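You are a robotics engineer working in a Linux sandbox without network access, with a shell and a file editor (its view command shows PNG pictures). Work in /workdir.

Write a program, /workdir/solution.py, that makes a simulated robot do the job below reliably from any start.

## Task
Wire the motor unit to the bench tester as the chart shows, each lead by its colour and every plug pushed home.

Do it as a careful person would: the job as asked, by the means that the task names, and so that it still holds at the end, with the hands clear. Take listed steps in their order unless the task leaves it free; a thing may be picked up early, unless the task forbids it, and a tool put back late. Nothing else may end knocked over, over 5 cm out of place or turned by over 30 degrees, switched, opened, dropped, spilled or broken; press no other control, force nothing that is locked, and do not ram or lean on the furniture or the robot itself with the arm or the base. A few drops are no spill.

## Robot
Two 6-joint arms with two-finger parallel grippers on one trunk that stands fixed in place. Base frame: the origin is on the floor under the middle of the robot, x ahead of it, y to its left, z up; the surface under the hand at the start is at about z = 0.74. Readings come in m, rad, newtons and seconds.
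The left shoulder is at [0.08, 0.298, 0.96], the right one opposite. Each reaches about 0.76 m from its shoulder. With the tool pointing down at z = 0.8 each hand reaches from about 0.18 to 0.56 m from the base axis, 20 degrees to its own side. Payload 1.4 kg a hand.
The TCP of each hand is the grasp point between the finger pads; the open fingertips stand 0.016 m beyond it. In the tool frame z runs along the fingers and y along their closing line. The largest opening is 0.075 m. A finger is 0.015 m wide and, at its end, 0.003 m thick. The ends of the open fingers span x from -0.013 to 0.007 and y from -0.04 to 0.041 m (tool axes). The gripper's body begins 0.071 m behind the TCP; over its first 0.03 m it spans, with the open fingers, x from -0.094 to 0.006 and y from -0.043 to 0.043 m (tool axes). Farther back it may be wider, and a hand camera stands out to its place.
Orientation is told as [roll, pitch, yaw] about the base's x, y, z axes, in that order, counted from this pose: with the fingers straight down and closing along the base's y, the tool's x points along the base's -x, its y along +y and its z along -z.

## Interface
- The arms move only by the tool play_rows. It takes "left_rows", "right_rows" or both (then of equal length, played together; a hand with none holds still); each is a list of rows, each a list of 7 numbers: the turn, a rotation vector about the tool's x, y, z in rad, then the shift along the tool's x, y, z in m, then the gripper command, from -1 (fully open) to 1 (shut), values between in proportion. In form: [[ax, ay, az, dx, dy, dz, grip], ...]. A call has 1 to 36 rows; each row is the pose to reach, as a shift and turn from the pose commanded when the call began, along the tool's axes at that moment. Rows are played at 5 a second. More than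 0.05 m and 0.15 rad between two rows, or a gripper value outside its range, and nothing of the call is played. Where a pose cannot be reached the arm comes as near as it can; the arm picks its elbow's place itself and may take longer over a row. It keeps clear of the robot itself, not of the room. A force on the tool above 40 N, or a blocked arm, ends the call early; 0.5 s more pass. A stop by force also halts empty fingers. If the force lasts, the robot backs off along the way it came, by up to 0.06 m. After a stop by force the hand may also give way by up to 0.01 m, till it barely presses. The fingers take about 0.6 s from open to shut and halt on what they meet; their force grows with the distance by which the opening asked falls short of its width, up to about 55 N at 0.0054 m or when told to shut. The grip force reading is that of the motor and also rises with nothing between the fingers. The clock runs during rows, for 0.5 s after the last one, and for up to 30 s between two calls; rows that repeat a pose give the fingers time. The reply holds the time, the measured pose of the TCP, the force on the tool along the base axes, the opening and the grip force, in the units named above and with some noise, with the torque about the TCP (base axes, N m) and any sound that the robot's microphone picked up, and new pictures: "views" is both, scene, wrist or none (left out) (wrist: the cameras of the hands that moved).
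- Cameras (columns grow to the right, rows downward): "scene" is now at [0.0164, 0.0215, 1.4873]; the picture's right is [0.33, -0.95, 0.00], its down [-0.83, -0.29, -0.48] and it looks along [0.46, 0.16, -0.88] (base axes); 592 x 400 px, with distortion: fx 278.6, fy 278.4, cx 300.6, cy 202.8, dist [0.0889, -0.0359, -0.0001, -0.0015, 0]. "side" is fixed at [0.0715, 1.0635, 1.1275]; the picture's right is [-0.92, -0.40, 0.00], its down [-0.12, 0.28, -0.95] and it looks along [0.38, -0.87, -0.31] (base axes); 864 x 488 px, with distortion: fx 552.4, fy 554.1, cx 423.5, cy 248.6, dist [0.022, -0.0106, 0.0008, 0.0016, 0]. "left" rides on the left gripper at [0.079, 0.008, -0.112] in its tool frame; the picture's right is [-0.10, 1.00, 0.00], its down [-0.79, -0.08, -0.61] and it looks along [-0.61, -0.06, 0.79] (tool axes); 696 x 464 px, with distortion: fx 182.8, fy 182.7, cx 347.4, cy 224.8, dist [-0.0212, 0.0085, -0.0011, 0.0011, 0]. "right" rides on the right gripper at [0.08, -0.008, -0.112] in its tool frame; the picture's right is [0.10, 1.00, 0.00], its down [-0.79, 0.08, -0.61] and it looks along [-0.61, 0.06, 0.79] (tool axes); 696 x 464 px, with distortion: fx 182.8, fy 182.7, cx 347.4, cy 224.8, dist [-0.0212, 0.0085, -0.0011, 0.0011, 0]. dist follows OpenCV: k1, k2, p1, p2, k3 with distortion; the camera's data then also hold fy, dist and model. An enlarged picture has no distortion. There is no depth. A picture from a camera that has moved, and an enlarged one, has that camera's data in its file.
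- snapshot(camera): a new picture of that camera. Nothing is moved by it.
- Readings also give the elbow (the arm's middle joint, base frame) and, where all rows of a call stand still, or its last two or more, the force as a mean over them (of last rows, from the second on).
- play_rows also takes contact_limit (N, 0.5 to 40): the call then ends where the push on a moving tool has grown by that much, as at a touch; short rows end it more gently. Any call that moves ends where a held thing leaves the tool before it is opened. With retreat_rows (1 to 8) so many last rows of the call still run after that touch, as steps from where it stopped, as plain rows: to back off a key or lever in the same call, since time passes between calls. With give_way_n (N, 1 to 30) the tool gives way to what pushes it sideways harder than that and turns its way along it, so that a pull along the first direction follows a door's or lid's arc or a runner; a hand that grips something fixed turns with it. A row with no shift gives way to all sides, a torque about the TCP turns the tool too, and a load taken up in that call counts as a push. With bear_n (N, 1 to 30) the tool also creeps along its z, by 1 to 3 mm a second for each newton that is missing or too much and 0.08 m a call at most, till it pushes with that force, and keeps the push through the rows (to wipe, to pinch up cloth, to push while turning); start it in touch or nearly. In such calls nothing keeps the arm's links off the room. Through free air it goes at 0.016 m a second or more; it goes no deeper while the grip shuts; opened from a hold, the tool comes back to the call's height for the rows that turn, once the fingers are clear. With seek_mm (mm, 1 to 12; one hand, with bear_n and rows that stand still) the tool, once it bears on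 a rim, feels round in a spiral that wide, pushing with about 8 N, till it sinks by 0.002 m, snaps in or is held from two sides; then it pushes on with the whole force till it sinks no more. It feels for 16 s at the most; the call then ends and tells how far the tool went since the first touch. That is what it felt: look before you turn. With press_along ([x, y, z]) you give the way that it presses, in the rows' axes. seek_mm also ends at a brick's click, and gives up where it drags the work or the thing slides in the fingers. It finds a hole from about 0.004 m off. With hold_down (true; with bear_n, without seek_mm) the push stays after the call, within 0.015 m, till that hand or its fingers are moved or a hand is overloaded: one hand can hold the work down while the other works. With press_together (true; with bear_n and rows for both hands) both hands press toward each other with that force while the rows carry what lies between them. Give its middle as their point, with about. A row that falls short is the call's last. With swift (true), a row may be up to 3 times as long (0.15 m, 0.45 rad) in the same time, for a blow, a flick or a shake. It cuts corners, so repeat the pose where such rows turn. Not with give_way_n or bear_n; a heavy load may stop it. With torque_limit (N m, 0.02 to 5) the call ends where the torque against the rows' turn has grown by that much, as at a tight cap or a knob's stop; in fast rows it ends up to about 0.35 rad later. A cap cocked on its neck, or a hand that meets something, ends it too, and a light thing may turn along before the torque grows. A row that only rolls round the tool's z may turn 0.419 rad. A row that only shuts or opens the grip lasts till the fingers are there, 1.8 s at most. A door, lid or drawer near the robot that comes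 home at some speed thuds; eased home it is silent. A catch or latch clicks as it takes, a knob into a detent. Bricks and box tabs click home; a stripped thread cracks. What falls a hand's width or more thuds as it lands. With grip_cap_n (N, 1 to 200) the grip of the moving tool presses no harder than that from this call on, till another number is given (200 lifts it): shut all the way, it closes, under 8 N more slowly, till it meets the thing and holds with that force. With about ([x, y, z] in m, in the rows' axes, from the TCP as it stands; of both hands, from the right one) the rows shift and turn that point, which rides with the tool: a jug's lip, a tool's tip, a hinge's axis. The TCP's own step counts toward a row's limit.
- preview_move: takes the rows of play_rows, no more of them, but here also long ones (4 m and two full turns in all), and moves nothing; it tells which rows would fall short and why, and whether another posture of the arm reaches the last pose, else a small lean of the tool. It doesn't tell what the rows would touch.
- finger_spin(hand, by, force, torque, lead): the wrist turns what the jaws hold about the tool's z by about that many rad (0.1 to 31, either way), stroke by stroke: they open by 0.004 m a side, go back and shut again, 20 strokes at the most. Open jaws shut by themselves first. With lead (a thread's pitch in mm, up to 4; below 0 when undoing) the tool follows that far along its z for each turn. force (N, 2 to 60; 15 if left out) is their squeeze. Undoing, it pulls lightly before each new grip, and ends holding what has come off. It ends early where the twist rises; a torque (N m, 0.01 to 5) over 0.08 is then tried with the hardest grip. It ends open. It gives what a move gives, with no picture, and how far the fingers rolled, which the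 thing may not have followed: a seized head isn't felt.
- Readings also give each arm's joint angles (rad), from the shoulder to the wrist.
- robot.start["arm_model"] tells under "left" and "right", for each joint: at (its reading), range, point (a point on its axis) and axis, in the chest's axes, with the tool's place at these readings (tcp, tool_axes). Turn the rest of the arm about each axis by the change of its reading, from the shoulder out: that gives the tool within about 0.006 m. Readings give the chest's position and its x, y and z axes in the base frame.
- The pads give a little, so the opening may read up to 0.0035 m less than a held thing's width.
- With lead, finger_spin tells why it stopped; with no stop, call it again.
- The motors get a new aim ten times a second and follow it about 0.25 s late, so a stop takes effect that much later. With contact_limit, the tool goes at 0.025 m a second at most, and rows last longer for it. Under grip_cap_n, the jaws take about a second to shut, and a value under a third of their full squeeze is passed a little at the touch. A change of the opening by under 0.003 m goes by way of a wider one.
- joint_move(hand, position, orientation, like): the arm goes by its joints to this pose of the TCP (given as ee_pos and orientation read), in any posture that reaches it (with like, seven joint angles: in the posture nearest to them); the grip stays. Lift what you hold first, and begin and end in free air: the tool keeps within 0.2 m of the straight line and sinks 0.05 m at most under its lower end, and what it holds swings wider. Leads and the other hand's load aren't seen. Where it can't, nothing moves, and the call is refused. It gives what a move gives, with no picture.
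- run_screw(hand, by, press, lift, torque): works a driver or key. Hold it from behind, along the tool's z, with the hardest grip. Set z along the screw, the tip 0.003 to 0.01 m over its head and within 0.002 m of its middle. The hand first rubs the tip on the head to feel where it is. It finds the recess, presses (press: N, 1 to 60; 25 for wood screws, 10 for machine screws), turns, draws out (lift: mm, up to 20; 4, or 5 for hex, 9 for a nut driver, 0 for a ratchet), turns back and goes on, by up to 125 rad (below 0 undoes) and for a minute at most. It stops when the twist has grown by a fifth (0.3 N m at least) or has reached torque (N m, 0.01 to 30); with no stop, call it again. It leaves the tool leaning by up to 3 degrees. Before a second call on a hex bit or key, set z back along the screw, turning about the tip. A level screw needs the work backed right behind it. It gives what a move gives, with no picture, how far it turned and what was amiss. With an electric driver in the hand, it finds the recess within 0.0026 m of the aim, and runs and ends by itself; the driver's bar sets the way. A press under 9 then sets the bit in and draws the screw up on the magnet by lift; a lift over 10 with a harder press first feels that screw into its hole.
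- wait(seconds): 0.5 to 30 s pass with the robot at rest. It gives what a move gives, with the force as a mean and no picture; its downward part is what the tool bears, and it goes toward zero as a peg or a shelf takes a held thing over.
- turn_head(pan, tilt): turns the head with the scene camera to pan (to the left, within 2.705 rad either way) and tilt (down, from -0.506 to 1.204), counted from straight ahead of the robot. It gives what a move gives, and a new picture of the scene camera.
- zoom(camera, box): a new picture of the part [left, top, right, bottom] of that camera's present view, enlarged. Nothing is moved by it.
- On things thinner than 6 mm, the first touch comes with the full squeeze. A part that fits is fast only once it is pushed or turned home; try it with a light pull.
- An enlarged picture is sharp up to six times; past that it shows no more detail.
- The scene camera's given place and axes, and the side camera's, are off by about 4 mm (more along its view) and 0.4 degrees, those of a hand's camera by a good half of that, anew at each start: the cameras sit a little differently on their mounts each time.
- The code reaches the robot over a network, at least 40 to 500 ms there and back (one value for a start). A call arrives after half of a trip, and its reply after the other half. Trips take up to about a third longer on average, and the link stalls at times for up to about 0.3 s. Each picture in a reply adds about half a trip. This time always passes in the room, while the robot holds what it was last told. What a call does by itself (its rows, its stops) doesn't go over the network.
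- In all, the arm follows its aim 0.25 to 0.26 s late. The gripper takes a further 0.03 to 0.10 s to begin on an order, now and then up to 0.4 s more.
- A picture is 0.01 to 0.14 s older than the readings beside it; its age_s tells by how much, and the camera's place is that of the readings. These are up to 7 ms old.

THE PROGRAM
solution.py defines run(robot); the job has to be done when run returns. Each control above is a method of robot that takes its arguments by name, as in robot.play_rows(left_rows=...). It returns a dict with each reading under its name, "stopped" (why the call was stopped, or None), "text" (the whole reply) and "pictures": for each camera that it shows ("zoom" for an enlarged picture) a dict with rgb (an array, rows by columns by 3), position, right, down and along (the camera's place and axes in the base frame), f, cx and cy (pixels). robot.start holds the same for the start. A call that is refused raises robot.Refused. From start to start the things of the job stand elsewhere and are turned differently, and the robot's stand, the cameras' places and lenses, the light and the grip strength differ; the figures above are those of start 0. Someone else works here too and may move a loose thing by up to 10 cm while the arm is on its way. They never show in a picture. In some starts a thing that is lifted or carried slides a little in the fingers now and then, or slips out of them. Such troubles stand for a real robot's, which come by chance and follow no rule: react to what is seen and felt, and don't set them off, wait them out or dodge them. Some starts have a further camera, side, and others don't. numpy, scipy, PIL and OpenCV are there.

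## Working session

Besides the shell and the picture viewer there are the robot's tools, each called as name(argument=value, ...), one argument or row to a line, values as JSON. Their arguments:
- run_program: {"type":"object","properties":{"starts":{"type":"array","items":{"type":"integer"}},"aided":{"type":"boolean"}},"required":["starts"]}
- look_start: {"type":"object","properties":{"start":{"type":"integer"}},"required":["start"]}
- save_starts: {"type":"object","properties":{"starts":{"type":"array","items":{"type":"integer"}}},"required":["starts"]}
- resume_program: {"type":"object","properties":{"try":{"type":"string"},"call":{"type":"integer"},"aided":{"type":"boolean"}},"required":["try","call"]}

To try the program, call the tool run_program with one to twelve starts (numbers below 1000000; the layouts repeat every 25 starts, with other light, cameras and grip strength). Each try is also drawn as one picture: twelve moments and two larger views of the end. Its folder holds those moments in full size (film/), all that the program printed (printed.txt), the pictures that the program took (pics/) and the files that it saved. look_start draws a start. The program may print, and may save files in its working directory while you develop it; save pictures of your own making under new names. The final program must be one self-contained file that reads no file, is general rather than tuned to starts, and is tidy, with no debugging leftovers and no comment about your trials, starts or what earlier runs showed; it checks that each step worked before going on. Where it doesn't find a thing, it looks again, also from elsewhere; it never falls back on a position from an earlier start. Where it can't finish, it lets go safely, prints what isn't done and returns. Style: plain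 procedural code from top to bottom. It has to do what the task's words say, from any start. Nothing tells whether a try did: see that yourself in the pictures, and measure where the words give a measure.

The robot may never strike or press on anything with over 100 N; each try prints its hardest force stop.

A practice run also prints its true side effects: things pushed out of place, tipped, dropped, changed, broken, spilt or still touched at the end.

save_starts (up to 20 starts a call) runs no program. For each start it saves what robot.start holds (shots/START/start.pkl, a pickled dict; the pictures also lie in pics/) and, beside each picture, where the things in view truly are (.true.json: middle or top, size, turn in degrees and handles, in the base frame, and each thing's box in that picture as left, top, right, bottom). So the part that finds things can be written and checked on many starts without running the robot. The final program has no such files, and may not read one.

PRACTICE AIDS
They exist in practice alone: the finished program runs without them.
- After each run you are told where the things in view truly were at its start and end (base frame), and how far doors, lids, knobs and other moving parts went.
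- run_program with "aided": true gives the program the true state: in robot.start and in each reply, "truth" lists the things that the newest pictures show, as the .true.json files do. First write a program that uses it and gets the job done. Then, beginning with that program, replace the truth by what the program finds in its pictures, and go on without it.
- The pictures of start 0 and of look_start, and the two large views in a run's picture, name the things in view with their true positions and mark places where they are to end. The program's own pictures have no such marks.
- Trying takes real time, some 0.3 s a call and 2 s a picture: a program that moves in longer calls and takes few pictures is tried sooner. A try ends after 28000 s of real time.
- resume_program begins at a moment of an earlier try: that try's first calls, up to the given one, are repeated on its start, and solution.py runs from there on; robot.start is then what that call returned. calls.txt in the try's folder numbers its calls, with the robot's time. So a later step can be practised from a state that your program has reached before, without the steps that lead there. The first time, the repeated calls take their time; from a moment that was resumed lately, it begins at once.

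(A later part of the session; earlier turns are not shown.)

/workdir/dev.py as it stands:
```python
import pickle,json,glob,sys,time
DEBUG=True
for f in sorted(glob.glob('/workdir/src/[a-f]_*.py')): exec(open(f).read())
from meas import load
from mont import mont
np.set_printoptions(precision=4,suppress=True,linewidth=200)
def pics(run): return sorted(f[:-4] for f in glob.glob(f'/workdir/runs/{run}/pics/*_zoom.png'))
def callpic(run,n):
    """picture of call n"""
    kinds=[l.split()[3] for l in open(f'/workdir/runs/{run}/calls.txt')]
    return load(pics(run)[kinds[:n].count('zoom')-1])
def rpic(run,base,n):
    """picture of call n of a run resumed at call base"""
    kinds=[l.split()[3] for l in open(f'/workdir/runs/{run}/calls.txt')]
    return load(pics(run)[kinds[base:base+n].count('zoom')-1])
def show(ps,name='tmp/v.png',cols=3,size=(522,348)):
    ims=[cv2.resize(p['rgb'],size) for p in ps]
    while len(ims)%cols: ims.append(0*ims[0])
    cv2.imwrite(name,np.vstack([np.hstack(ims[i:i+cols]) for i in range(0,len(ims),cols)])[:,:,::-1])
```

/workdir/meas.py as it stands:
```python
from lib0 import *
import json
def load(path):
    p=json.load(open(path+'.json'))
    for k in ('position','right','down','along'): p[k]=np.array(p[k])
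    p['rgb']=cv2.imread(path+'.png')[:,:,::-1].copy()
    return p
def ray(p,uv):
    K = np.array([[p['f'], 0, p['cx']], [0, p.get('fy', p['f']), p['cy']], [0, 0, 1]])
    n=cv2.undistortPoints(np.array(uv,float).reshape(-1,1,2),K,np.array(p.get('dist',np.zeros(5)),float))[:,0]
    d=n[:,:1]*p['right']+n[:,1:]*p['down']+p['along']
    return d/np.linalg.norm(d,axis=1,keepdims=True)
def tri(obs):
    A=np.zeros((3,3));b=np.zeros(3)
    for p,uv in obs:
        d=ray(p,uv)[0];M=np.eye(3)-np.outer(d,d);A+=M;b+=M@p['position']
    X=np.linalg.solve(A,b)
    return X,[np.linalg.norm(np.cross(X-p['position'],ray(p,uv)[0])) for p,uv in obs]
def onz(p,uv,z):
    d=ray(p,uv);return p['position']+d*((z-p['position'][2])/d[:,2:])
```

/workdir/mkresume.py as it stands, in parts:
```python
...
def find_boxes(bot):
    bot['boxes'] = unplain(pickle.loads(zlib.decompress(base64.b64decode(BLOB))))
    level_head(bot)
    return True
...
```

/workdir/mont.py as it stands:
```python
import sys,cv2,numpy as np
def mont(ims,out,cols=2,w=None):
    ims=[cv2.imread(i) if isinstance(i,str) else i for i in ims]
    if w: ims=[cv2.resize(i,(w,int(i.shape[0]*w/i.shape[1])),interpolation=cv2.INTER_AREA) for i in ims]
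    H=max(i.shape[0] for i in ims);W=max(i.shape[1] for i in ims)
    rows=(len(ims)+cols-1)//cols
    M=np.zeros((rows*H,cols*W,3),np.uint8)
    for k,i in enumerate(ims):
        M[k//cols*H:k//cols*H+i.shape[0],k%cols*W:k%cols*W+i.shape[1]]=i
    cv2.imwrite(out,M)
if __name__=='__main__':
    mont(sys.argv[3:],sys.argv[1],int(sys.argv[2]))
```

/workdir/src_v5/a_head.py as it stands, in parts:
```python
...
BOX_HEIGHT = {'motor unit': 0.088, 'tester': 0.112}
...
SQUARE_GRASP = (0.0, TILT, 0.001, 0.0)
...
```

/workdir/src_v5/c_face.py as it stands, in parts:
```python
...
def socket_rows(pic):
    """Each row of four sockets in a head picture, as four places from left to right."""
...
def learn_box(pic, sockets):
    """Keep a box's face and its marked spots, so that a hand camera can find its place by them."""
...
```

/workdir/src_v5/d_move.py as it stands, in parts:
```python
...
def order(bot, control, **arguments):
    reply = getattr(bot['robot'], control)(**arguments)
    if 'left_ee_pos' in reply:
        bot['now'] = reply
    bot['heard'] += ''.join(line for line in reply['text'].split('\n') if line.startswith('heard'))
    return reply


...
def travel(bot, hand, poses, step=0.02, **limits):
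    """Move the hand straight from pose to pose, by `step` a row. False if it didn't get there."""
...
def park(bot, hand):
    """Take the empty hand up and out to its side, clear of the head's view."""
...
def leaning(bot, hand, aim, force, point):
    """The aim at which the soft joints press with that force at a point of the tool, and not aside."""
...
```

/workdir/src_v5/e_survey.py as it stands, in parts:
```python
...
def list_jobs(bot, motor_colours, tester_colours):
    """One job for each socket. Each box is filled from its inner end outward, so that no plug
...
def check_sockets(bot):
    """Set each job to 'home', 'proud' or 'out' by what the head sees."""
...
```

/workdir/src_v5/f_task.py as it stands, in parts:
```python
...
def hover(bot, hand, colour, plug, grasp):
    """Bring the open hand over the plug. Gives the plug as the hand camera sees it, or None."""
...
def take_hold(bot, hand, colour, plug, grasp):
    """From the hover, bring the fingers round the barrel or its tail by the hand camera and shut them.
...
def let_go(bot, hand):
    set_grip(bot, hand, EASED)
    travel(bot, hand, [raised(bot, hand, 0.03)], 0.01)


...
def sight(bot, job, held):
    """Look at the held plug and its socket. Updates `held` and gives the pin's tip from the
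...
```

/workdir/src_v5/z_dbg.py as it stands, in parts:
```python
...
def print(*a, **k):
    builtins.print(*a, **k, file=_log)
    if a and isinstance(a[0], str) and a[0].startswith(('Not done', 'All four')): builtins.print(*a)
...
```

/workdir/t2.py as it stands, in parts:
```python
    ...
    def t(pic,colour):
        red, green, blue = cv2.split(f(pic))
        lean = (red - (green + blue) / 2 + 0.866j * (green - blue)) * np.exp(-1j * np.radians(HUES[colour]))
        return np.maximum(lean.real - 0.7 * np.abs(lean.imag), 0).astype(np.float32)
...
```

View /workdir/tmp/v.png

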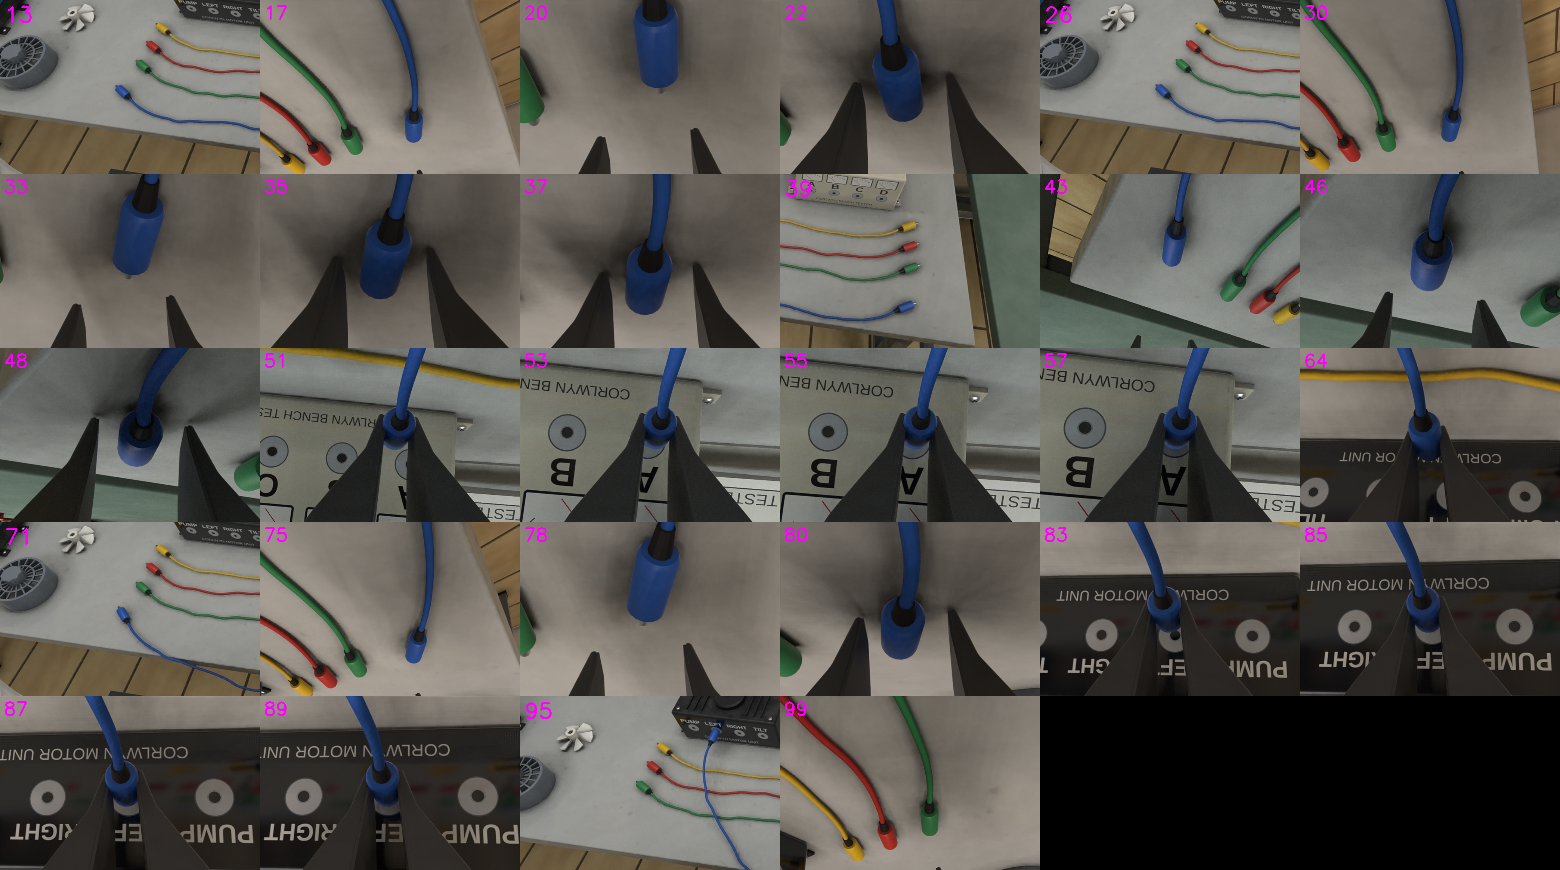

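run_program(
  starts=[2006,2007,2008,2009,2010,2011,2012,2013,2014,2015,2016,2017],
)

```text
start 2006: the program ran to its end; ended at 396 s after 260 calls; force stops 0; side effects: none; picture: runs/032_start2006/film.png
truly, at the start (base frame, m): red lead middle [0.328, 0.109, 0.743]; red plug middle [0.353, 0.483, 0.747], turned -27.0 degrees; red plug middle [0.359, -0.264, 0.747], turned -152.0 degrees; blue lead middle [0.231, 0.197, 0.743]; blue plug middle [0.25, 0.571, 0.747], turned -26.0 degrees; blue plug middle [0.271, -0.176, 0.747], turned -150.0 degrees; yellow lead middle [0.399, 0.187, 0.743]; yellow plug middle [0.431, 0.56, 0.747], turned -28.0 degrees; yellow plug middle [0.426, -0.186, 0.747], turned -152.0 degrees; green lead middle [0.31, 0.169, 0.743]; green plug middle [0.337, 0.543, 0.747], turned -27.0 degrees; green plug middle [0.359, -0.197, 0.747], turned -140.0 degrees
truly, at the end (base frame, m): red lead middle [0.335, 0.186, 0.754]; red plug middle [0.452, 0.482, 0.782], turned -89.0 degrees; red plug middle [0.452, -0.094, 0.782], turned -89.0 degrees; blue lead middle [0.29, 0.193, 0.754]; blue plug middle [0.452, 0.434, 0.782], turned -90.0 degrees; blue plug middle [0.452, 0.002, 0.782], turned -89.0 degrees; yellow lead middle [0.324, 0.122, 0.754]; yellow plug middle [0.452, 0.386, 0.782], turned -90.0 degrees; yellow plug middle [0.451, -0.142, 0.782], turned -90.0 degrees; green lead middle [0.275, 0.15, 0.754]; green plug middle [0.452, 0.338, 0.782], turned -90.0 degrees; green plug middle [0.451, -0.046, 0.782], turned -89.0 degrees; outlet guard middle [0.305, 0.77, 0.77], turned -90.0 degrees; new impeller middle [0.43, 0.74, 0.752], turned -80.0 degrees
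All four leads are wired as the chart shows.

start 2007: the program ran to its end; ended at 366 s after 228 calls; force stops 0; side effects: none; picture: runs/032_start2007/film.png
truly, at the start (base frame, m): red lead middle [0.404, 0.12, 0.743]; red plug middle [0.433, 0.493, 0.747], turned -28.0 degrees; red plug middle [0.433, -0.253, 0.747], turned -152.0 degrees; blue lead middle [0.289, 0.149, 0.743]; blue plug middle [0.336, 0.52, 0.747], turned -31.0 degrees; blue plug middle [0.301, -0.226, 0.747], turned -155.0 degrees; yellow lead middle [0.45, 0.12, 0.743]; yellow plug middle [0.479, 0.493, 0.747], turned -28.0 degrees; yellow plug middle [0.479, -0.253, 0.747], turned -152.0 degrees; green lead middle [0.358, 0.12, 0.743]; green plug middle [0.387, 0.493, 0.747], turned -28.0 degrees; green plug middle [0.387, -0.253, 0.747], turned -152.0 degrees
truly, at the end (base frame, m): red lead middle [0.39, 0.138, 0.753]; red plug middle [0.502, 0.432, 0.782], turned -91.0 degrees; red plug middle [0.502, -0.144, 0.782], turned -91.0 degrees; blue lead middle [0.337, 0.153, 0.754]; blue plug middle [0.502, 0.384, 0.782], turned -90.0 degrees; blue plug middle [0.502, -0.048, 0.782], turned -91.0 degrees; yellow lead middle [0.378, 0.073, 0.753]; yellow plug middle [0.502, 0.336, 0.782], turned -91.0 degrees; yellow plug middle [0.502, -0.192, 0.782], turned -90.0 degrees; green lead middle [0.332, 0.105, 0.753]; green plug middle [0.502, 0.288, 0.782], turned -91.0 degrees; green plug middle [0.502, -0.096, 0.782], turned -90.0 degrees; outlet guard middle [0.355, 0.72, 0.77], turned -90.0 degrees
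All four leads are wired as the chart shows.

start 2008: the program ran to its end; ended at 395 s after 260 calls; force stops 0; side effects: none; picture: runs/032_start2008/film.png
truly, at the start (base frame, m): red lead middle [0.354, 0.17, 0.743]; red plug middle [0.383, 0.543, 0.747], turned -28.0 degrees; red plug middle [0.383, -0.203, 0.747], turned -152.0 degrees; blue lead middle [0.233, 0.139, 0.743]; blue plug middle [0.249, 0.513, 0.747], turned -26.0 degrees; blue plug middle [0.276, -0.233, 0.747], turned -150.0 degrees; yellow lead middle [0.4, 0.17, 0.743]; yellow plug middle [0.429, 0.543, 0.747], turned -28.0 degrees; yellow plug middle [0.429, -0.203, 0.747], turned -152.0 degrees; green lead middle [0.293, 0.158, 0.743]; green plug middle [0.315, 0.532, 0.747], turned -27.0 degrees; green plug middle [0.33, -0.215, 0.747], turned -151.0 degrees
truly, at the end (base frame, m): red lead middle [0.341, 0.186, 0.754]; red plug middle [0.452, 0.482, 0.782], turned -90.0 degrees; red plug middle [0.452, -0.094, 0.782], turned -90.0 degrees; blue lead middle [0.291, 0.192, 0.754]; blue plug middle [0.452, 0.434, 0.782], turned -90.0 degrees; blue plug middle [0.452, 0.002, 0.782], turned -90.0 degrees; yellow lead middle [0.328, 0.117, 0.753]; yellow plug middle [0.452, 0.386, 0.782], turned -90.0 degrees; yellow plug middle [0.452, -0.142, 0.782], turned -90.0 degrees; green lead middle [0.281, 0.174, 0.753]; green plug middle [0.452, 0.338, 0.782], turned -91.0 degrees; green plug middle [0.452, -0.046, 0.782], turned -90.0 degrees; outlet guard middle [0.305, 0.77, 0.77], turned -90.0 degrees; new impeller middle [0.43, 0.74, 0.752], turned -80.0 degrees
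All four leads are wired as the chart shows.

start 2009: the program ran to its end; ended at 441 s after 258 calls; force stops 0; side effects: none; picture: runs/032_start2009/film.png
truly, at the start (base frame, m): red lead middle [0.404, 0.17, 0.743]; red plug middle [0.433, 0.543, 0.747], turned -28.0 degrees; red plug middle [0.433, -0.203, 0.747], turned -152.0 degrees; blue lead middle [0.293, 0.192, 0.743]; blue plug middle [0.329, 0.565, 0.747], turned -29.0 degrees; blue plug middle [0.315, -0.182, 0.747], turned -153.0 degrees; yellow lead middle [0.45, 0.17, 0.743]; yellow plug middle [0.479, 0.543, 0.747], turned -28.0 degrees; yellow plug middle [0.479, -0.203, 0.747], turned -152.0 degrees; green lead middle [0.358, 0.17, 0.743]; green plug middle [0.387, 0.543, 0.747], turned -28.0 degrees; green plug middle [0.387, -0.203, 0.747], turned -152.0 degrees
truly, at the end (base frame, m): red lead middle [0.388, 0.188, 0.754]; red plug middle [0.502, 0.482, 0.782], turned -90.0 degrees; red plug middle [0.502, -0.094, 0.782], turned -90.0 degrees; blue lead middle [0.34, 0.194, 0.754]; blue plug middle [0.502, 0.434, 0.782], turned -90.0 degrees; blue plug middle [0.502, 0.002, 0.782], turned -90.0 degrees; yellow lead middle [0.378, 0.119, 0.753]; yellow plug middle [0.502, 0.386, 0.782], turned -90.0 degrees; yellow plug middle [0.502, -0.142, 0.782], turned -90.0 degrees; green lead middle [0.33, 0.174, 0.753]; green plug middle [0.502, 0.338, 0.782], turned -90.0 degrees; green plug middle [0.501, -0.046, 0.782], turned -91.0 degrees; outlet guard middle [0.355, 0.77, 0.77], turned -90.0 degrees
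All four leads are wired as the chart shows.

start 2010: the program ran to its end; ended at 365 s after 231 calls; force stops 0; side effects: none; picture: runs/032_start2010/film.png
truly, at the start (base frame, m): red lead middle [0.404, 0.07, 0.743]; red plug middle [0.433, 0.443, 0.747], turned -28.0 degrees; red plug middle [0.433, -0.303, 0.747], turned -152.0 degrees; blue lead middle [0.29, 0.068, 0.743]; blue plug middle [0.3, 0.442, 0.747], turned -25.0 degrees; blue plug middle [0.339, -0.303, 0.747], turned -149.0 degrees; yellow lead middle [0.45, 0.07, 0.743]; yellow plug middle [0.479, 0.443, 0.747], turned -28.0 degrees; yellow plug middle [0.479, -0.303, 0.747], turned -152.0 degrees; green lead middle [0.358, 0.07, 0.743]; green plug middle [0.387, 0.443, 0.747], turned -28.0 degrees; green plug middle [0.387, -0.303, 0.747], turned -152.0 degrees
truly, at the end (base frame, m): red lead middle [0.386, 0.087, 0.753]; red plug middle [0.502, 0.382, 0.782], turned -91.0 degrees; red plug middle [0.502, -0.194, 0.782], turned -90.0 degrees; blue lead middle [0.34, 0.094, 0.754]; blue plug middle [0.502, 0.334, 0.782], turned -91.0 degrees; blue plug middle [0.502, -0.098, 0.782], turned -90.0 degrees; yellow lead middle [0.38, 0.019, 0.754]; yellow plug middle [0.502, 0.286, 0.782], turned -91.0 degrees; yellow plug middle [0.501, -0.242, 0.783], turned -88.0 degrees; green lead middle [0.332, 0.073, 0.753]; green plug middle [0.502, 0.238, 0.782], turned -90.0 degrees; green plug middle [0.502, -0.146, 0.782], turned -90.0 degrees; outlet guard middle [0.355, 0.67, 0.77], turned -90.0 degrees
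All four leads are wired as the chart shows.

start 2011: the program ran to its end; ended at 393 s after 253 calls; force stops 0; side effects: none; picture: runs/032_start2011/film.png
truly, at the start (base frame, m): red lead middle [0.354, 0.12, 0.743]; red plug middle [0.383, 0.493, 0.747], turned -28.0 degrees; red plug middle [0.383, -0.253, 0.747], turned -152.0 degrees; blue lead middle [0.25, 0.121, 0.743]; blue plug middle [0.29, 0.493, 0.747], turned -30.0 degrees; blue plug middle [0.269, -0.253, 0.747], turned -154.0 degrees; yellow lead middle [0.4, 0.12, 0.743]; yellow plug middle [0.429, 0.493, 0.747], turned -28.0 degrees; yellow plug middle [0.429, -0.253, 0.747], turned -152.0 degrees; green lead middle [0.308, 0.12, 0.743]; green plug middle [0.337, 0.493, 0.747], turned -28.0 degrees; green plug middle [0.337, -0.253, 0.747], turned -152.0 degrees; wiring chart middle [0.714, 0.156, 0.891], turned -88.0 degrees
truly, at the end (base frame, m): red lead middle [0.341, 0.138, 0.753]; red plug middle [0.452, 0.432, 0.782], turned -91.0 degrees; red plug middle [0.452, -0.144, 0.782], turned -90.0 degrees; blue lead middle [0.291, 0.142, 0.754]; blue plug middle [0.452, 0.384, 0.782], turned -90.0 degrees; blue plug middle [0.452, -0.048, 0.782], turned -90.0 degrees; yellow lead middle [0.328, 0.067, 0.753]; yellow plug middle [0.452, 0.336, 0.782], turned -91.0 degrees; yellow plug middle [0.452, -0.192, 0.782], turned -89.0 degrees; green lead middle [0.281, 0.122, 0.753]; green plug middle [0.452, 0.288, 0.782], turned -90.0 degrees; green plug middle [0.451, -0.096, 0.782], turned -89.0 degrees; outlet guard middle [0.305, 0.72, 0.77], turned -90.0 degrees; new impeller middle [0.43, 0.69, 0.752], turned -80.0 degrees
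All four leads are wired as the chart shows.

start 2012: the program ran to its end; ended at 372 s after 231 calls; force stops 0; side effects: none; picture: runs/032_start2012/film.png
truly, at the start (base frame, m): red lead middle [0.404, 0.07, 0.743]; red plug middle [0.433, 0.443, 0.747], turned -28.0 degrees; red plug middle [0.433, -0.303, 0.747], turned -152.0 degrees; blue lead middle [0.302, 0.056, 0.743]; blue plug middle [0.325, 0.43, 0.747], turned -27.0 degrees; blue plug middle [0.337, -0.317, 0.747], turned -151.0 degrees; yellow lead middle [0.45, 0.07, 0.743]; yellow plug middle [0.479, 0.443, 0.747], turned -28.0 degrees; yellow plug middle [0.479, -0.303, 0.747], turned -152.0 degrees; green lead middle [0.358, 0.07, 0.743]; green plug middle [0.387, 0.443, 0.747], turned -28.0 degrees; green plug middle [0.387, -0.303, 0.747], turned -152.0 degrees
truly, at the end (base frame, m): red lead middle [0.39, 0.087, 0.753]; red plug middle [0.502, 0.382, 0.782], turned -90.0 degrees; red plug middle [0.502, -0.194, 0.782], turned -90.0 degrees; blue lead middle [0.342, 0.091, 0.755]; blue plug middle [0.502, 0.334, 0.782], turned -90.0 degrees; blue plug middle [0.502, -0.098, 0.782], turned -90.0 degrees; yellow lead middle [0.378, 0.015, 0.753]; yellow plug middle [0.502, 0.286, 0.782], turned -90.0 degrees; yellow plug middle [0.502, -0.242, 0.782], turned -89.0 degrees; green lead middle [0.329, 0.058, 0.753]; green plug middle [0.502, 0.238, 0.782], turned -90.0 degrees; green plug middle [0.502, -0.146, 0.782], turned -90.0 degrees; outlet guard middle [0.355, 0.67, 0.77], turned -90.0 degrees
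All four leads are wired as the chart shows.

start 2013: the program ran to its end; ended at 382 s after 222 calls; force stops 0; side effects: none; picture: runs/032_start2013/film.png
truly, at the start (base frame, m): red lead middle [0.404, 0.17, 0.743]; red plug middle [0.433, 0.543, 0.747], turned -28.0 degrees; red plug middle [0.433, -0.203, 0.747], turned -152.0 degrees; blue lead middle [0.278, 0.15, 0.743]; blue plug middle [0.301, 0.524, 0.747], turned -27.0 degrees; blue plug middle [0.314, -0.223, 0.747], turned -151.0 degrees; yellow lead middle [0.452, 0.104, 0.743]; yellow plug middle [0.449, 0.478, 0.747], turned -23.0 degrees; yellow plug middle [0.512, -0.266, 0.747], turned -147.0 degrees; green lead middle [0.343, 0.177, 0.743]; green plug middle [0.364, 0.55, 0.747], turned -27.0 degrees; green plug middle [0.379, -0.196, 0.747], turned -151.0 degrees
truly, at the end (base frame, m): red lead middle [0.385, 0.188, 0.754]; red plug middle [0.5, 0.482, 0.782], turned -89.0 degrees; red plug middle [0.501, -0.094, 0.783], turned -89.0 degrees; blue lead middle [0.338, 0.194, 0.754]; blue plug middle [0.501, 0.434, 0.782], turned -90.0 degrees; blue plug middle [0.501, 0.002, 0.782], turned -89.0 degrees; yellow lead middle [0.374, 0.13, 0.754]; yellow plug middle [0.501, 0.386, 0.783], turned -90.0 degrees; yellow plug middle [0.501, -0.142, 0.782], turned -90.0 degrees; green lead middle [0.326, 0.148, 0.754]; green plug middle [0.5, 0.338, 0.782], turned -91.0 degrees; green plug middle [0.502, -0.046, 0.783], turned -89.0 degrees; outlet guard middle [0.355, 0.77, 0.77], turned -90.0 degrees
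All four leads are wired as the chart shows.

start 2014: the program ran to its end; ended at 474 s after 301 calls; force stops 0; side effects: none; picture: runs/032_start2014/film.png
truly, at the start (base frame, m): red lead middle [0.354, 0.22, 0.743]; red plug middle [0.383, 0.593, 0.747], turned -28.0 degrees; red plug middle [0.383, -0.153, 0.747], turned -152.0 degrees; blue lead middle [0.224, 0.238, 0.743]; blue plug middle [0.249, 0.612, 0.747], turned -27.0 degrees; blue plug middle [0.257, -0.135, 0.747], turned -151.0 degrees; yellow lead middle [0.4, 0.22, 0.743]; yellow plug middle [0.429, 0.593, 0.747], turned -28.0 degrees; yellow plug middle [0.429, -0.153, 0.747], turned -152.0 degrees; green lead middle [0.296, 0.231, 0.743]; green plug middle [0.331, 0.604, 0.747], turned -29.0 degrees; green plug middle [0.32, -0.143, 0.747], turned -153.0 degrees; outlet guard middle [0.305, 0.82, 0.77], turned -90.0 degrees; new impeller middle [0.43, 0.79, 0.752], turned -80.0 degrees
truly, at the end (base frame, m): red lead middle [0.34, 0.237, 0.754]; red plug middle [0.451, 0.532, 0.782], turned -89.0 degrees; red plug middle [0.452, -0.044, 0.782], turned -90.0 degrees; blue lead middle [0.292, 0.241, 0.754]; blue plug middle [0.451, 0.484, 0.782], turned -90.0 degrees; blue plug middle [0.452, 0.052, 0.782], turned -90.0 degrees; yellow lead middle [0.327, 0.169, 0.753]; yellow plug middle [0.452, 0.436, 0.782], turned -90.0 degrees; yellow plug middle [0.452, -0.092, 0.782], turned -90.0 degrees; green lead middle [0.275, 0.196, 0.754]; green plug middle [0.451, 0.388, 0.782], turned -90.0 degrees; green plug middle [0.452, 0.004, 0.782], turned -90.0 degrees; outlet guard middle [0.305, 0.82, 0.77], turned -90.0 degrees
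All four leads are wired as the chart shows.

start 2015: the program ran to its end; ended at 372 s after 226 calls; force stops 0; side effects: none; picture: runs/032_start2015/film.png
truly, at the start (base frame, m): red lead middle [0.404, 0.22, 0.743]; red plug middle [0.433, 0.593, 0.747], turned -28.0 degrees; red plug middle [0.433, -0.153, 0.747], turned -152.0 degrees; blue lead middle [0.29, 0.226, 0.743]; blue plug middle [0.321, 0.599, 0.747], turned -28.0 degrees; blue plug middle [0.317, -0.148, 0.747], turned -152.0 degrees; yellow lead middle [0.45, 0.22, 0.743]; yellow plug middle [0.479, 0.593, 0.747], turned -28.0 degrees; yellow plug middle [0.479, -0.153, 0.747], turned -152.0 degrees; green lead middle [0.35, 0.217, 0.743]; green plug middle [0.384, 0.59, 0.747], turned -29.0 degrees; green plug middle [0.375, -0.157, 0.747], turned -153.0 degrees
truly, at the end (base frame, m): red lead middle [0.389, 0.236, 0.753]; red plug middle [0.502, 0.532, 0.782], turned -90.0 degrees; red plug middle [0.502, -0.044, 0.782], turned -90.0 degrees; blue lead middle [0.341, 0.243, 0.754]; blue plug middle [0.502, 0.484, 0.782], turned -90.0 degrees; blue plug middle [0.501, 0.052, 0.782], turned -90.0 degrees; yellow lead middle [0.378, 0.166, 0.753]; yellow plug middle [0.502, 0.436, 0.782], turned -90.0 degrees; yellow plug middle [0.502, -0.092, 0.782], turned -89.0 degrees; green lead middle [0.331, 0.223, 0.753]; green plug middle [0.502, 0.388, 0.782], turned -90.0 degrees; green plug middle [0.502, 0.004, 0.782], turned -89.0 degrees; outlet guard middle [0.355, 0.82, 0.77], turned -90.0 degrees
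All four leads are wired as the chart shows.

start 2016: the program ran to its end; ended at 461 s after 255 calls; force stops 0; side effects: none; picture: runs/032_start2016/film.png
truly, at the start (base frame, m): red lead middle [0.354, 0.07, 0.743]; red plug middle [0.383, 0.443, 0.747], turned -28.0 degrees; red plug middle [0.383, -0.303, 0.747], turned -152.0 degrees; blue lead middle [0.221, 0.025, 0.743]; blue plug middle [0.253, 0.398, 0.747], turned -28.0 degrees; blue plug middle [0.248, -0.348, 0.747], turned -152.0 degrees; yellow lead middle [0.415, 0.11, 0.743]; yellow plug middle [0.459, 0.482, 0.747], turned -30.0 degrees; yellow plug middle [0.428, -0.264, 0.747], turned -154.0 degrees; green lead middle [0.308, 0.07, 0.743]; green plug middle [0.337, 0.443, 0.747], turned -28.0 degrees; green plug middle [0.337, -0.303, 0.747], turned -152.0 degrees
truly, at the end (base frame, m): red lead middle [0.342, 0.088, 0.754]; red plug middle [0.452, 0.382, 0.782], turned -90.0 degrees; red plug middle [0.452, -0.194, 0.782], turned -90.0 degrees; blue lead middle [0.291, 0.092, 0.754]; blue plug middle [0.451, 0.334, 0.782], turned -90.0 degrees; blue plug middle [0.452, -0.098, 0.782], turned -90.0 degrees; yellow lead middle [0.329, 0.018, 0.753]; yellow plug middle [0.452, 0.286, 0.782], turned -91.0 degrees; yellow plug middle [0.452, -0.242, 0.782], turned -89.0 degrees; green lead middle [0.282, 0.075, 0.753]; green plug middle [0.452, 0.238, 0.782], turned -91.0 degrees; green plug middle [0.452, -0.146, 0.782], turned -90.0 degrees; outlet guard middle [0.305, 0.67, 0.77], turned -90.0 degrees; new impeller middle [0.43, 0.64, 0.752], turned -80.0 degrees
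All four leads are wired as the chart shows.

start 2017: the program ran to its end; ended at 430 s after 241 calls; force stops 0; side effects: none; picture: runs/032_start2017/film.png
truly, at the start (base frame, m): red lead middle [0.465, 0.018, 0.743]; red plug middle [0.543, 0.351, 0.748], turned -68.0 degrees; red plug middle [0.48, -0.359, 0.747], turned -166.0 degrees; blue lead middle [0.346, 0.009, 0.743]; blue plug middle [0.365, 0.383, 0.747], turned -26.0 degrees; blue plug middle [0.386, -0.364, 0.747], turned -150.0 degrees; yellow lead middle [0.506, 0.002, 0.743]; yellow plug middle [0.53, 0.376, 0.747], turned -27.0 degrees; yellow plug middle [0.54, -0.371, 0.747], turned -151.0 degrees; green lead middle [0.43, 0.1, 0.743]; green plug middle [0.524, 0.461, 0.747], turned -25.0 degrees; green plug middle [0.415, -0.271, 0.747], turned -164.0 degrees
truly, at the end (base frame, m): red lead middle [0.426, 0.035, 0.754]; red plug middle [0.552, 0.332, 0.782], turned -90.0 degrees; red plug middle [0.552, -0.244, 0.782], turned -90.0 degrees; blue lead middle [0.391, 0.037, 0.755]; blue plug middle [0.552, 0.284, 0.782], turned -90.0 degrees; blue plug middle [0.552, -0.148, 0.782], turned -90.0 degrees; yellow lead middle [0.434, -0.035, 0.753]; yellow plug middle [0.552, 0.236, 0.782], turned -91.0 degrees; yellow plug middle [0.552, -0.292, 0.782], turned -90.0 degrees; green lead middle [0.397, 0.011, 0.754]; green plug middle [0.552, 0.188, 0.782], turned -91.0 degrees; green plug middle [0.552, -0.196, 0.782], turned -90.0 degrees; outlet guard middle [0.405, 0.62, 0.77], turned -90.0 degrees
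All four leads are wired as the chart shows.
```

```bash
cd /workdir && cat > tmp/s2.py <<'E'
exec(open('dev.py').read())
ps=[]
for run in ('032_start2013','032_start2012'):
    f=pics(run)
    ps+= [load(f[-2]),load(f[-1])]
show(ps,cols=2,size=(780,527))
E
python3 tmp/s2.py; tail -n 75 runs/032_start2013/calls.txt | awk '{printf "%s:%s:%s ", $1,$2,$4}'; echo; cat mkresume.py; cat build.sh; cat src/z_dbg.py
```

```text
148:250.3:preview_move 149:253.2:play_rows 150:253.4:zoom 151:256.3:play_rows 152:256.5:zoom 153:258.2:play_rows 154:262.1:play_rows 155:262.3:zoom 156:264.4:play_rows 157:264.5:zoom 158:266.8:play_rows 159:266.9:zoom 160:269.4:play_rows 161:269.5:zoom 162:274.8:play_rows 163:274.9:zoom 164:278.0:play_rows 165:278.2:zoom 166:280.1:play_rows 167:280.2:zoom 168:283.9:play_rows 169:288.2:play_rows 170:290.5:play_rows 171:292.2:play_rows 172:295.6:play_rows 173:295.8:zoom 174:296.4:preview_move 175:300.2:play_rows 176:301.9:play_rows 177:302.1:zoom 178:302.6:preview_move 179:305.9:play_rows 180:306.1:zoom 181:309.0:play_rows 182:309.2:zoom 183:310.9:play_rows 184:315.0:play_rows 185:315.2:zoom 186:317.3:play_rows 187:317.4:zoom 188:319.5:play_rows 189:319.7:zoom 190:324.7:play_rows 191:324.9:zoom 192:327.9:play_rows 193:330.6:play_rows 194:332.0:play_rows 195:333.8:play_rows 196:338.7:play_rows 197:338.9:zoom 198:339.4:preview_move 199:343.3:play_rows 200:345.0:play_rows 201:345.1:zoom 202:345.6:preview_move 203:348.9:play_rows 204:349.0:zoom 205:352.1:play_rows 206:352.2:zoom 207:353.9:play_rows 208:357.4:play_rows 209:357.6:zoom 210:359.6:play_rows 211:359.8:zoom 212:361.9:play_rows 213:362.1:zoom 214:367.5:play_rows 215:367.7:zoom 216:370.7:play_rows 217:373.4:play_rows 218:374.9:play_rows 219:376.6:play_rows 220:381.2:play_rows 221:381.4:zoom 222:382.0:zoom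 
"""python3 mkresume.py RUN: resume shim with the boxes of that run embedded"""
import sys,base64,zlib
exec(open('dev.py').read())
run=sys.argv[1]; boxes={}
log=open(f'runs/{run}/log.txt').read()
import re
for n,name in re.findall(r'#(\d+) (motor unit|tester) \[',log):
    pic=callpic(run,int(n)); box=learn_box(pic,socket_rows(pic)[0])
    boxes[name]=dict(box,height=BOX_HEIGHT[name],by_hand={})
def plain(v):
    if isinstance(v,dict): return {k:plain(x) for k,x in v.items()}
    if isinstance(v,tuple): return tuple(map(plain,v))
    if isinstance(v,np.ndarray): return ('A',v.dtype.str,v.shape,v.tobytes())
    return float(v)
blob=base64.b64encode(zlib.compress(pickle.dumps(plain(boxes),2))).decode()
open('resume_run.py','w').write(open('resume.py').read()+f'''
import base64, zlib, pickle
BLOB = {blob!r}
def unplain(v):
    if isinstance(v, dict): return {{k: unplain(x) for k, x in v.items()}}
    if isinstance(v, tuple) and v[0] == 'A': return np.frombuffer(v[3], v[1]).reshape(v[2]).copy()
    if isinstance(v, tuple): return tuple(map(unplain, v))
    return v
def find_boxes(bot):
    bot['boxes'] = unplain(pickle.loads(zlib.decompress(base64.b64decode(BLOB))))
    level_head(bot)
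    return True
''')
print({k:v['face'][0] for k,v in boxes.items()})
#!/bin/bash
cd /workdir
if [ "$1" = final ]; then cat src/[a-f]_*.py | grep -v 'if DEBUG' > solution.py
else cat src/[a-f]_*.py src/z_dbg.py "$@" > solution.py; fi
python3 -c "import ast;ast.parse(open('solution.py').read())" && wc -l solution.py


DEBUG = True
np.set_printoptions(precision=4, suppress=True, linewidth=200)
import builtins
_log = open('log.txt', 'w', buffering=1)
def print(*a, **k):
    builtins.print(*a, **k, file=_log)
    if a and isinstance(a[0], str) and a[0].startswith(('Not done', 'All four')): builtins.print(*a)
_order, _n = order, [0]
def order(bot, control, **arguments):
    reply = _order(bot, control, **arguments)
    _n[0] += 1
    extra = [l for l in reply['text'].split('\n') if not l.startswith(('time', 'left_', 'right_', 'chest', 'head ', 'stops so', 'every row', 'left joints', 'right joints')) and 'times; it' not in l]
    if extra: print('  !', _n[0], control, ' | '.join(extra)[:260])
    if control == 'zoom': print('  #%d' % _n[0], end=' ')
    return reply
```

View /workdir/tmp/v.png

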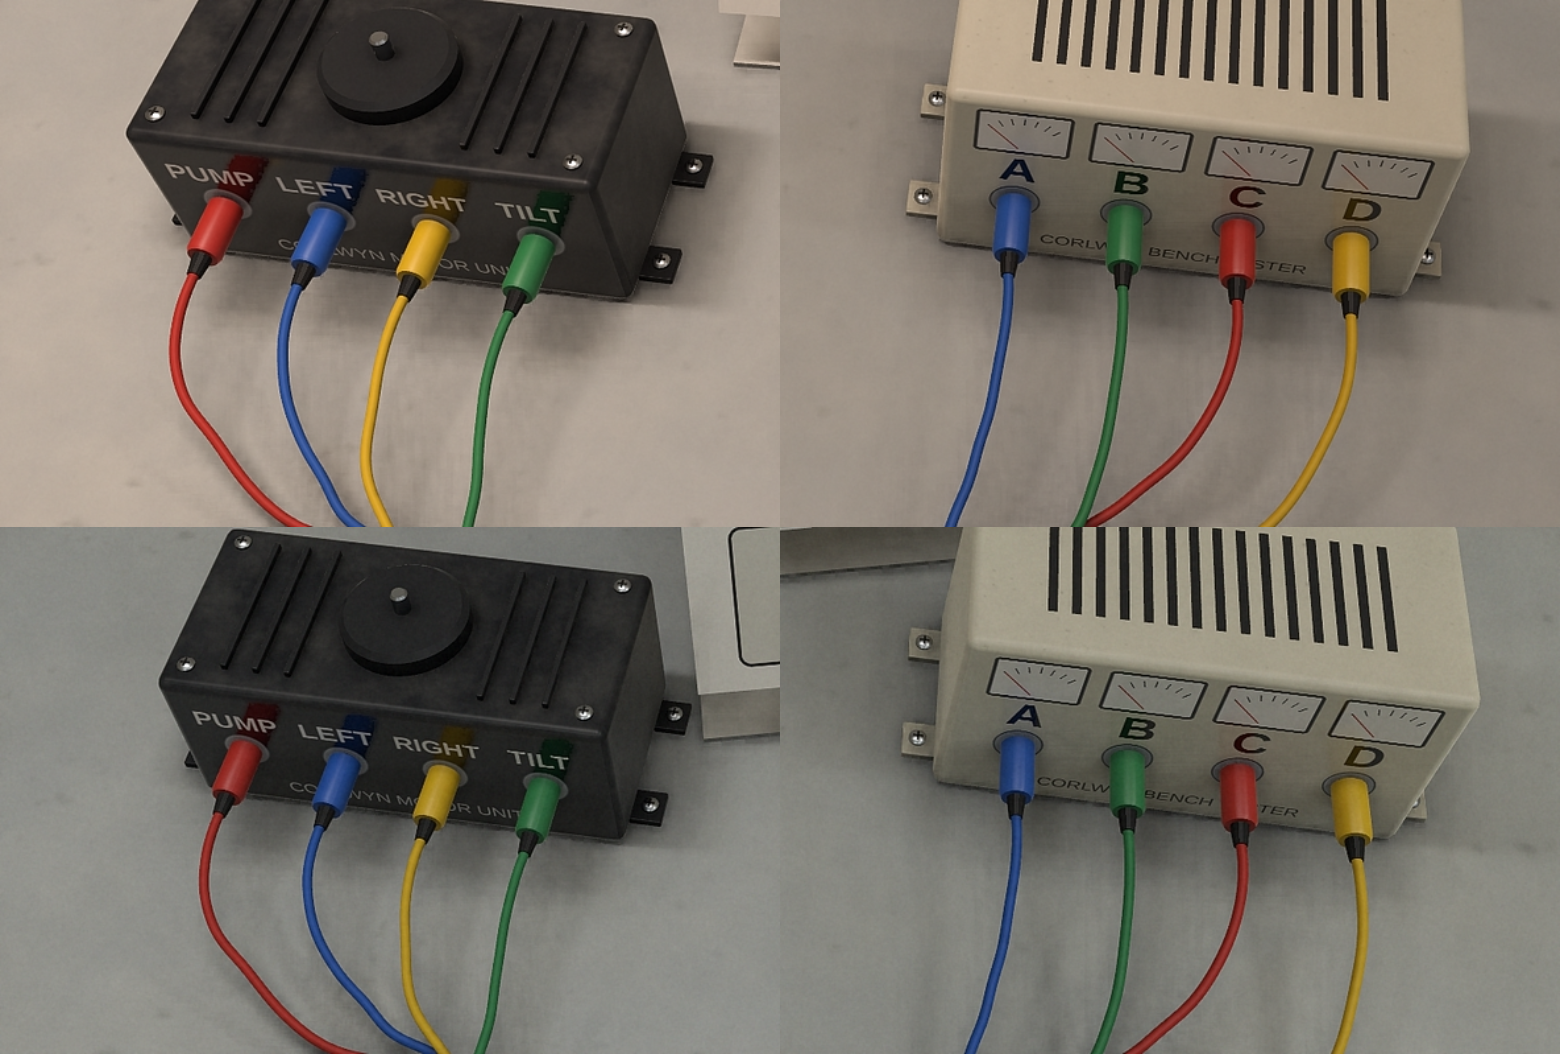

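```bash
cd /workdir && cp solution.py final_v5.py && cat resume.py && grep -n "DEBUG" src/[a-f]_*.py | cut -c1-220 && ls runs/032_start2013/pics | head -20 && grep -h "snap" runs/030_start1067/log.txt | head -20
```

```text
ARM = {'left': {'at': [-0.52639, 0.08186, 0.0, 1.61844, 1.43798, 1.57725, -0.51976], 'range': [[-2.58309, 3.01942], [-1.53589, 2.05949], [0.0, 0.0], [0.03491, 3.05433], [-1.53589, 1.53589], [0.03491, 3.10669], [-2.05949, 2.05949]], 'point': [[0.06, 0.3, -0.0409], [0.0773, 0.31, 0.0], [0.0773, 0.31, 0.0], [0.096, 0.3209, 0.2631], [0.3127, 0.4468, 0.291], [0.3471, 0.4668, 0.2171], [0.3129, 0.4472, 0.1817]], 'axis': [[0.0, 0.0, -1.0], [-0.5024, 0.8646, 0.0], [0.0, 0.0, 0.0], [-0.5024, 0.8646, 0.0], [-0.5024, 0.8646, 0.0], [0.8646, 0.5024, 0.0034], [0.0003, -0.0073, 1.0]], 'slides': [False, False, False, False, False, False, False], 'tcp': [0.2689, 0.4479, 0.0507], 'tool_axes': [[-1.0, -0.0066, 0.0003], [-0.0066, 1.0, 0.0073], [-0.0003, 0.0073, -1.0]]}, 'right': {'at': [0.5037, 0.21607, 0.0, 1.45595, 1.46695, 1.56678, 0.50004], 'range': [[-2.58309, 3.01942], [-1.53589, 2.05949], [0.0, 0.0], [0.03491, 3.05433], [-1.53589, 1.53589], [0.03491, 3.10669], [-2.05949, 2.05949]], 'point': [[0.06, -0.3, -0.0409], [0.0775, -0.2903, 0.0], [0.0775, -0.2903, 0.0], [0.1271, -0.263, 0.2579], [0.3459, -0.1424, 0.2928], [0.3807, -0.1233, 0.2189], [0.3461, -0.1422, 0.1835]], 'axis': [[0.0, 0.0, 1.0], [-0.4826, 0.8758, 0.0], [0.0, 0.0, 0.0], [-0.4826, 0.8758, 0.0], [-0.4826, 0.8758, 0.0], [-0.8758, -0.4826, -0.0026], [0.0004, 0.0048, -1.0]], 'slides': [False, False, False, False, False, False, False], 'tcp': [0.3021, -0.1417, 0.0525], 'tool_axes': [[-1.0, -0.0036, -0.0004], [-0.0036, 1.0, 0.0048], [0.0004, 0.0048, -1.0]]}}
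_begin = begin
def begin(robot):
    start = dict(robot.wait(seconds=0.5), arm_model=ARM)
    start['pictures'] = {c: robot.snapshot(camera=c)['pictures'][c] for c in ('scene', 'left', 'right')}
    class P: pass
    p = P(); p.start = start
    bot = _begin(p); bot['robot'] = robot
    return bot
wire_front_leads = check_sockets
src/b_plug.py:137:                if DEBUG > 1: print('   cand', colour, strictness, pitch, centre, np.degrees([heading(axis), np.arcsin(axis[2])]).round(), 'fit', round(fit, 2), 'score', score)
src/c_face.py:142:    if DEBUG: print('      face', agreeing, 'of', matched.sum(), len(matched))
src/e_survey.py:18:                    if DEBUG: print(name, box['face'][0], np.degrees(heading(box['face'][1][:, 0])), box['shade'], len(box['spots']))
src/e_survey.py:111:            if DEBUG: print('check', name, job['colour'], job['state'], (off * 1000).round(1), round(fit, 2))
src/f_task.py:62:    if DEBUG and min(gaps, default=1) < 0.015: print('  gaps', (np.array(gaps) * 1000).round())
src/f_task.py:86:            if DEBUG: print('  hover', ((centre + rise - plug[0]) * 1000).round(1), round(height - plug[0][2], 3))
src/f_task.py:89:    if DEBUG: print('  hover []')
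src/f_task.py:98:            if DEBUG: print('  grasp is', hand, np.round(grasp, 3))
src/f_task.py:111:    if DEBUG: print('  pinch', bot['now'][hand + '_force'], wrong)
src/f_task.py:123:    if DEBUG: print('  tips', (error * 1000).round(1), (bot['mount_error'][hand] * 1000).round(1), 'aside' * (grasp[3] != 0))
src/f_task.py:132:        if DEBUG: print('  grasp', ((grasp_pose(plug, grasp)[0] - place) @ frame_along(axis) * 1000).round(1), np.degrees([heading(axis), np.arcsin(axis[2])]).round(1), 'fit', round(fit, 2), 'F', bot['n
src/f_task.py:214:        if DEBUG: print('=== %.0f s' % bot['now']['time'], job['name'], job['colour'], 'try', job['tries'], {'plug in': '', 'move': 'None', 'drag': 'CABLE dist %.3f' % np.hypot(*grasps[2][2:])}[purpose]
src/f_task.py:225:        if DEBUG: print('  width', bot['now'][hand + '_grip_width'], bot['now'][hand + '_grip_force'], bot['now'][hand + '_force'], 'WRONG' * (not held))
src/f_task.py:247:            if DEBUG: print('  lay at', spot[0], np.degrees(heading(spot[1])).round(), part)
src/f_task.py:270:    if DEBUG: print('      held', ((centre - place) @ axes * 1000).round(1), np.degrees(np.arcsin(axis @ axes))[:2].round(1), 'fit', round(fit, 2), 'F', bot['now'][hand + '_force'])
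src/f_task.py:275:    if DEBUG: print('    tip', ((centre + PIN_TIP * axis - socket_place(face, job['socket'])) @ face[1] * 1000).round(1), np.degrees(axis @ face[1])[1:].round(1))
src/f_task.py:291:    if DEBUG and room < 0.004: print('    room', room)
src/f_task.py:335:            if DEBUG: print('    push', push.round(1))
src/f_task.py:337:    if DEBUG: print('    home' if bot['heard'] else '    MISS', bot['heard'], bot['now'][hand + '_force'])
src/f_task.py:352:    if DEBUG: print('=== %.0f s' % bot['now']['time'], job['name'], job['colour'], 'try', job['tries'], 'carry')
src/f_task.py:406:            if DEBUG: print('found', job['name'], job['colour'], seen[0][0], np.degrees(heading(seen[0][1])).round(), 'clutter', round(found[-1][0], 3))
000_left.json
000_left.png
000_right.json
000_right.png
000_scene.json
000_scene.png
000_side.json
000_side.png
004_scene.json
004_scene.png
005_zoom.json
005_zoom.png
006_zoom.json
006_zoom.png
007_zoom.json
007_zoom.png
008_zoom.json
008_zoom.png
009_zoom.json
009_zoom.png
  ! 43 play_rows heard: snap
    home heard: snap [-14.4, 0.8, 3.6]
  ! 56 play_rows heard: snap
    home heard: snap [-23.8, 0.4, 3.0]
  ! 95 play_rows heard: snap
    home heard: snap [-20.6, 2.3, 2.3]
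  ! 108 play_rows heard: snap
    home heard: snap [-11.6, 1.0, -3.8]
  ! 137 play_rows heard: snap
    home heard: snap [-10.6, -0.3, 1.0]
  ! 203 play_rows heard: snap
    home heard: snap [-17.7, 0.4, 0.4]
  ! 227 play_rows heard: snap
    home heard: snap [-15.7, 0.2, -1.1]
  ! 274 play_rows heard: snap
    home heard: snap [-21.0, 1.5, 3.4]
```

```bash
cd /workdir && cat > mkresume2.py <<'E'
"""python3 mkresume2.py RUN: as mkresume, for a run without log"""
import sys,base64,zlib
exec(open('dev.py').read())
run=sys.argv[1]; boxes={}
for n in range(4,10):
    pic=callpic(run,n); rows=socket_rows(pic)
    print(n,round(pic['f']),len(rows))
    if rows and pic['f']>1100:
        box=learn_box(pic,rows[0]); name='motor unit' if box['shade']<0.75 else 'tester'
        boxes[name]=dict(box,height=BOX_HEIGHT[name],by_hand={})
src=open('mkresume.py').read()
exec(src[src.index('def plain'):])
E
python3 mkresume2.py 032_start2013
cat > tmp/pull.py <<'E'

def where(bot,colour):
    r=order(bot,'snapshot',camera='scene')
    return [(t.get('name'),t.get('middle')) for t in r.get('truth',[]) if t.get('name')==colour+' plug']
def wire(bot):
    find_boxes(bot); list_jobs(bot,['red','blue','yellow','green'],['blue','green','red','yellow'])
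    check_sockets(bot)
    for colour in ('red','green'):
        job=[j for j in bot['jobs'] if j['name']=='motor unit' and j['colour']==colour][0]
        hand='left'
        print('before',where(bot,colour))
        plug=hover(bot,hand,colour,job['seen'],SQUARE_GRASP)
        held=plug and take_hold(bot,hand,colour,plug,SQUARE_GRASP)
        print('held',held)
        if held:
            tip=sight(bot,job,held)
            inward=job['box']['by_hand'][hand][1][:,0]; aim=bot['aim'][hand]
            print('gripped',where(bot,colour),bot['now']['left_force'])
            for f in ((-5,-8,0) if colour=='red' else (10,17,23,0)):
                travel(bot,hand,[leaning(bot,hand,aim,f*inward,held['centre'])],0.003)
                sight(bot,job,held)
                print('force',f,bot['now']['left_force'],where(bot,colour))
        let_go(bot,hand); park(bot,hand)
        print('after',where(bot,colour))
    check_sockets(bot)
    return []
E
./build.sh resume_run.py tmp/pull.py
```

```text
4 871 1
5 1497 1
6 830 1
7 1492 1
8 793 0
9 1040 1
{'motor unit': array([0.5114, 0.4152, 0.7959]), 'tester': array([ 0.5152, -0.0647,  0.7952])}
1300 solution.py
```

resume_program(
  try="032_start2013",
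  call=222,
  aided=true,
)

```text
start 2013: the program ran to its end; ended at 464 s after 62 calls; force stops 0; side effects: none; picture: runs/033_start2013/film.png
truly, at the start (base frame, m): red lead middle [0.404, 0.17, 0.743]; red plug middle [0.433, 0.543, 0.747], turned -28.0 degrees; red plug middle [0.433, -0.203, 0.747], turned -152.0 degrees; blue lead middle [0.278, 0.15, 0.743]; blue plug middle [0.301, 0.524, 0.747], turned -27.0 degrees; blue plug middle [0.314, -0.223, 0.747], turned -151.0 degrees; yellow lead middle [0.452, 0.104, 0.743]; yellow plug middle [0.449, 0.478, 0.747], turned -23.0 degrees; yellow plug middle [0.512, -0.266, 0.747], turned -147.0 degrees; green lead middle [0.343, 0.177, 0.743]; green plug middle [0.364, 0.55, 0.747], turned -27.0 degrees; green plug middle [0.379, -0.196, 0.747], turned -151.0 degrees
truly, at the end (base frame, m): red lead middle [0.383, 0.188, 0.753]; red plug middle [0.5, 0.482, 0.781], turned -90.0 degrees; red plug middle [0.501, -0.094, 0.783], turned -89.0 degrees; blue lead middle [0.338, 0.194, 0.754]; blue plug middle [0.501, 0.434, 0.782], turned -90.0 degrees; blue plug middle [0.501, 0.002, 0.782], turned -89.0 degrees; yellow lead middle [0.373, 0.13, 0.754]; yellow plug middle [0.501, 0.386, 0.783], turned -90.0 degrees; yellow plug middle [0.501, -0.142, 0.782], turned -90.0 degrees; green lead middle [0.326, 0.148, 0.754]; green plug middle [0.501, 0.339, 0.782], turned -92.0 degrees; green plug middle [0.502, -0.046, 0.782], turned -89.0 degrees; outlet guard middle [0.355, 0.77, 0.77], turned -90.0 degrees
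All four leads are wired as the chart shows.
```

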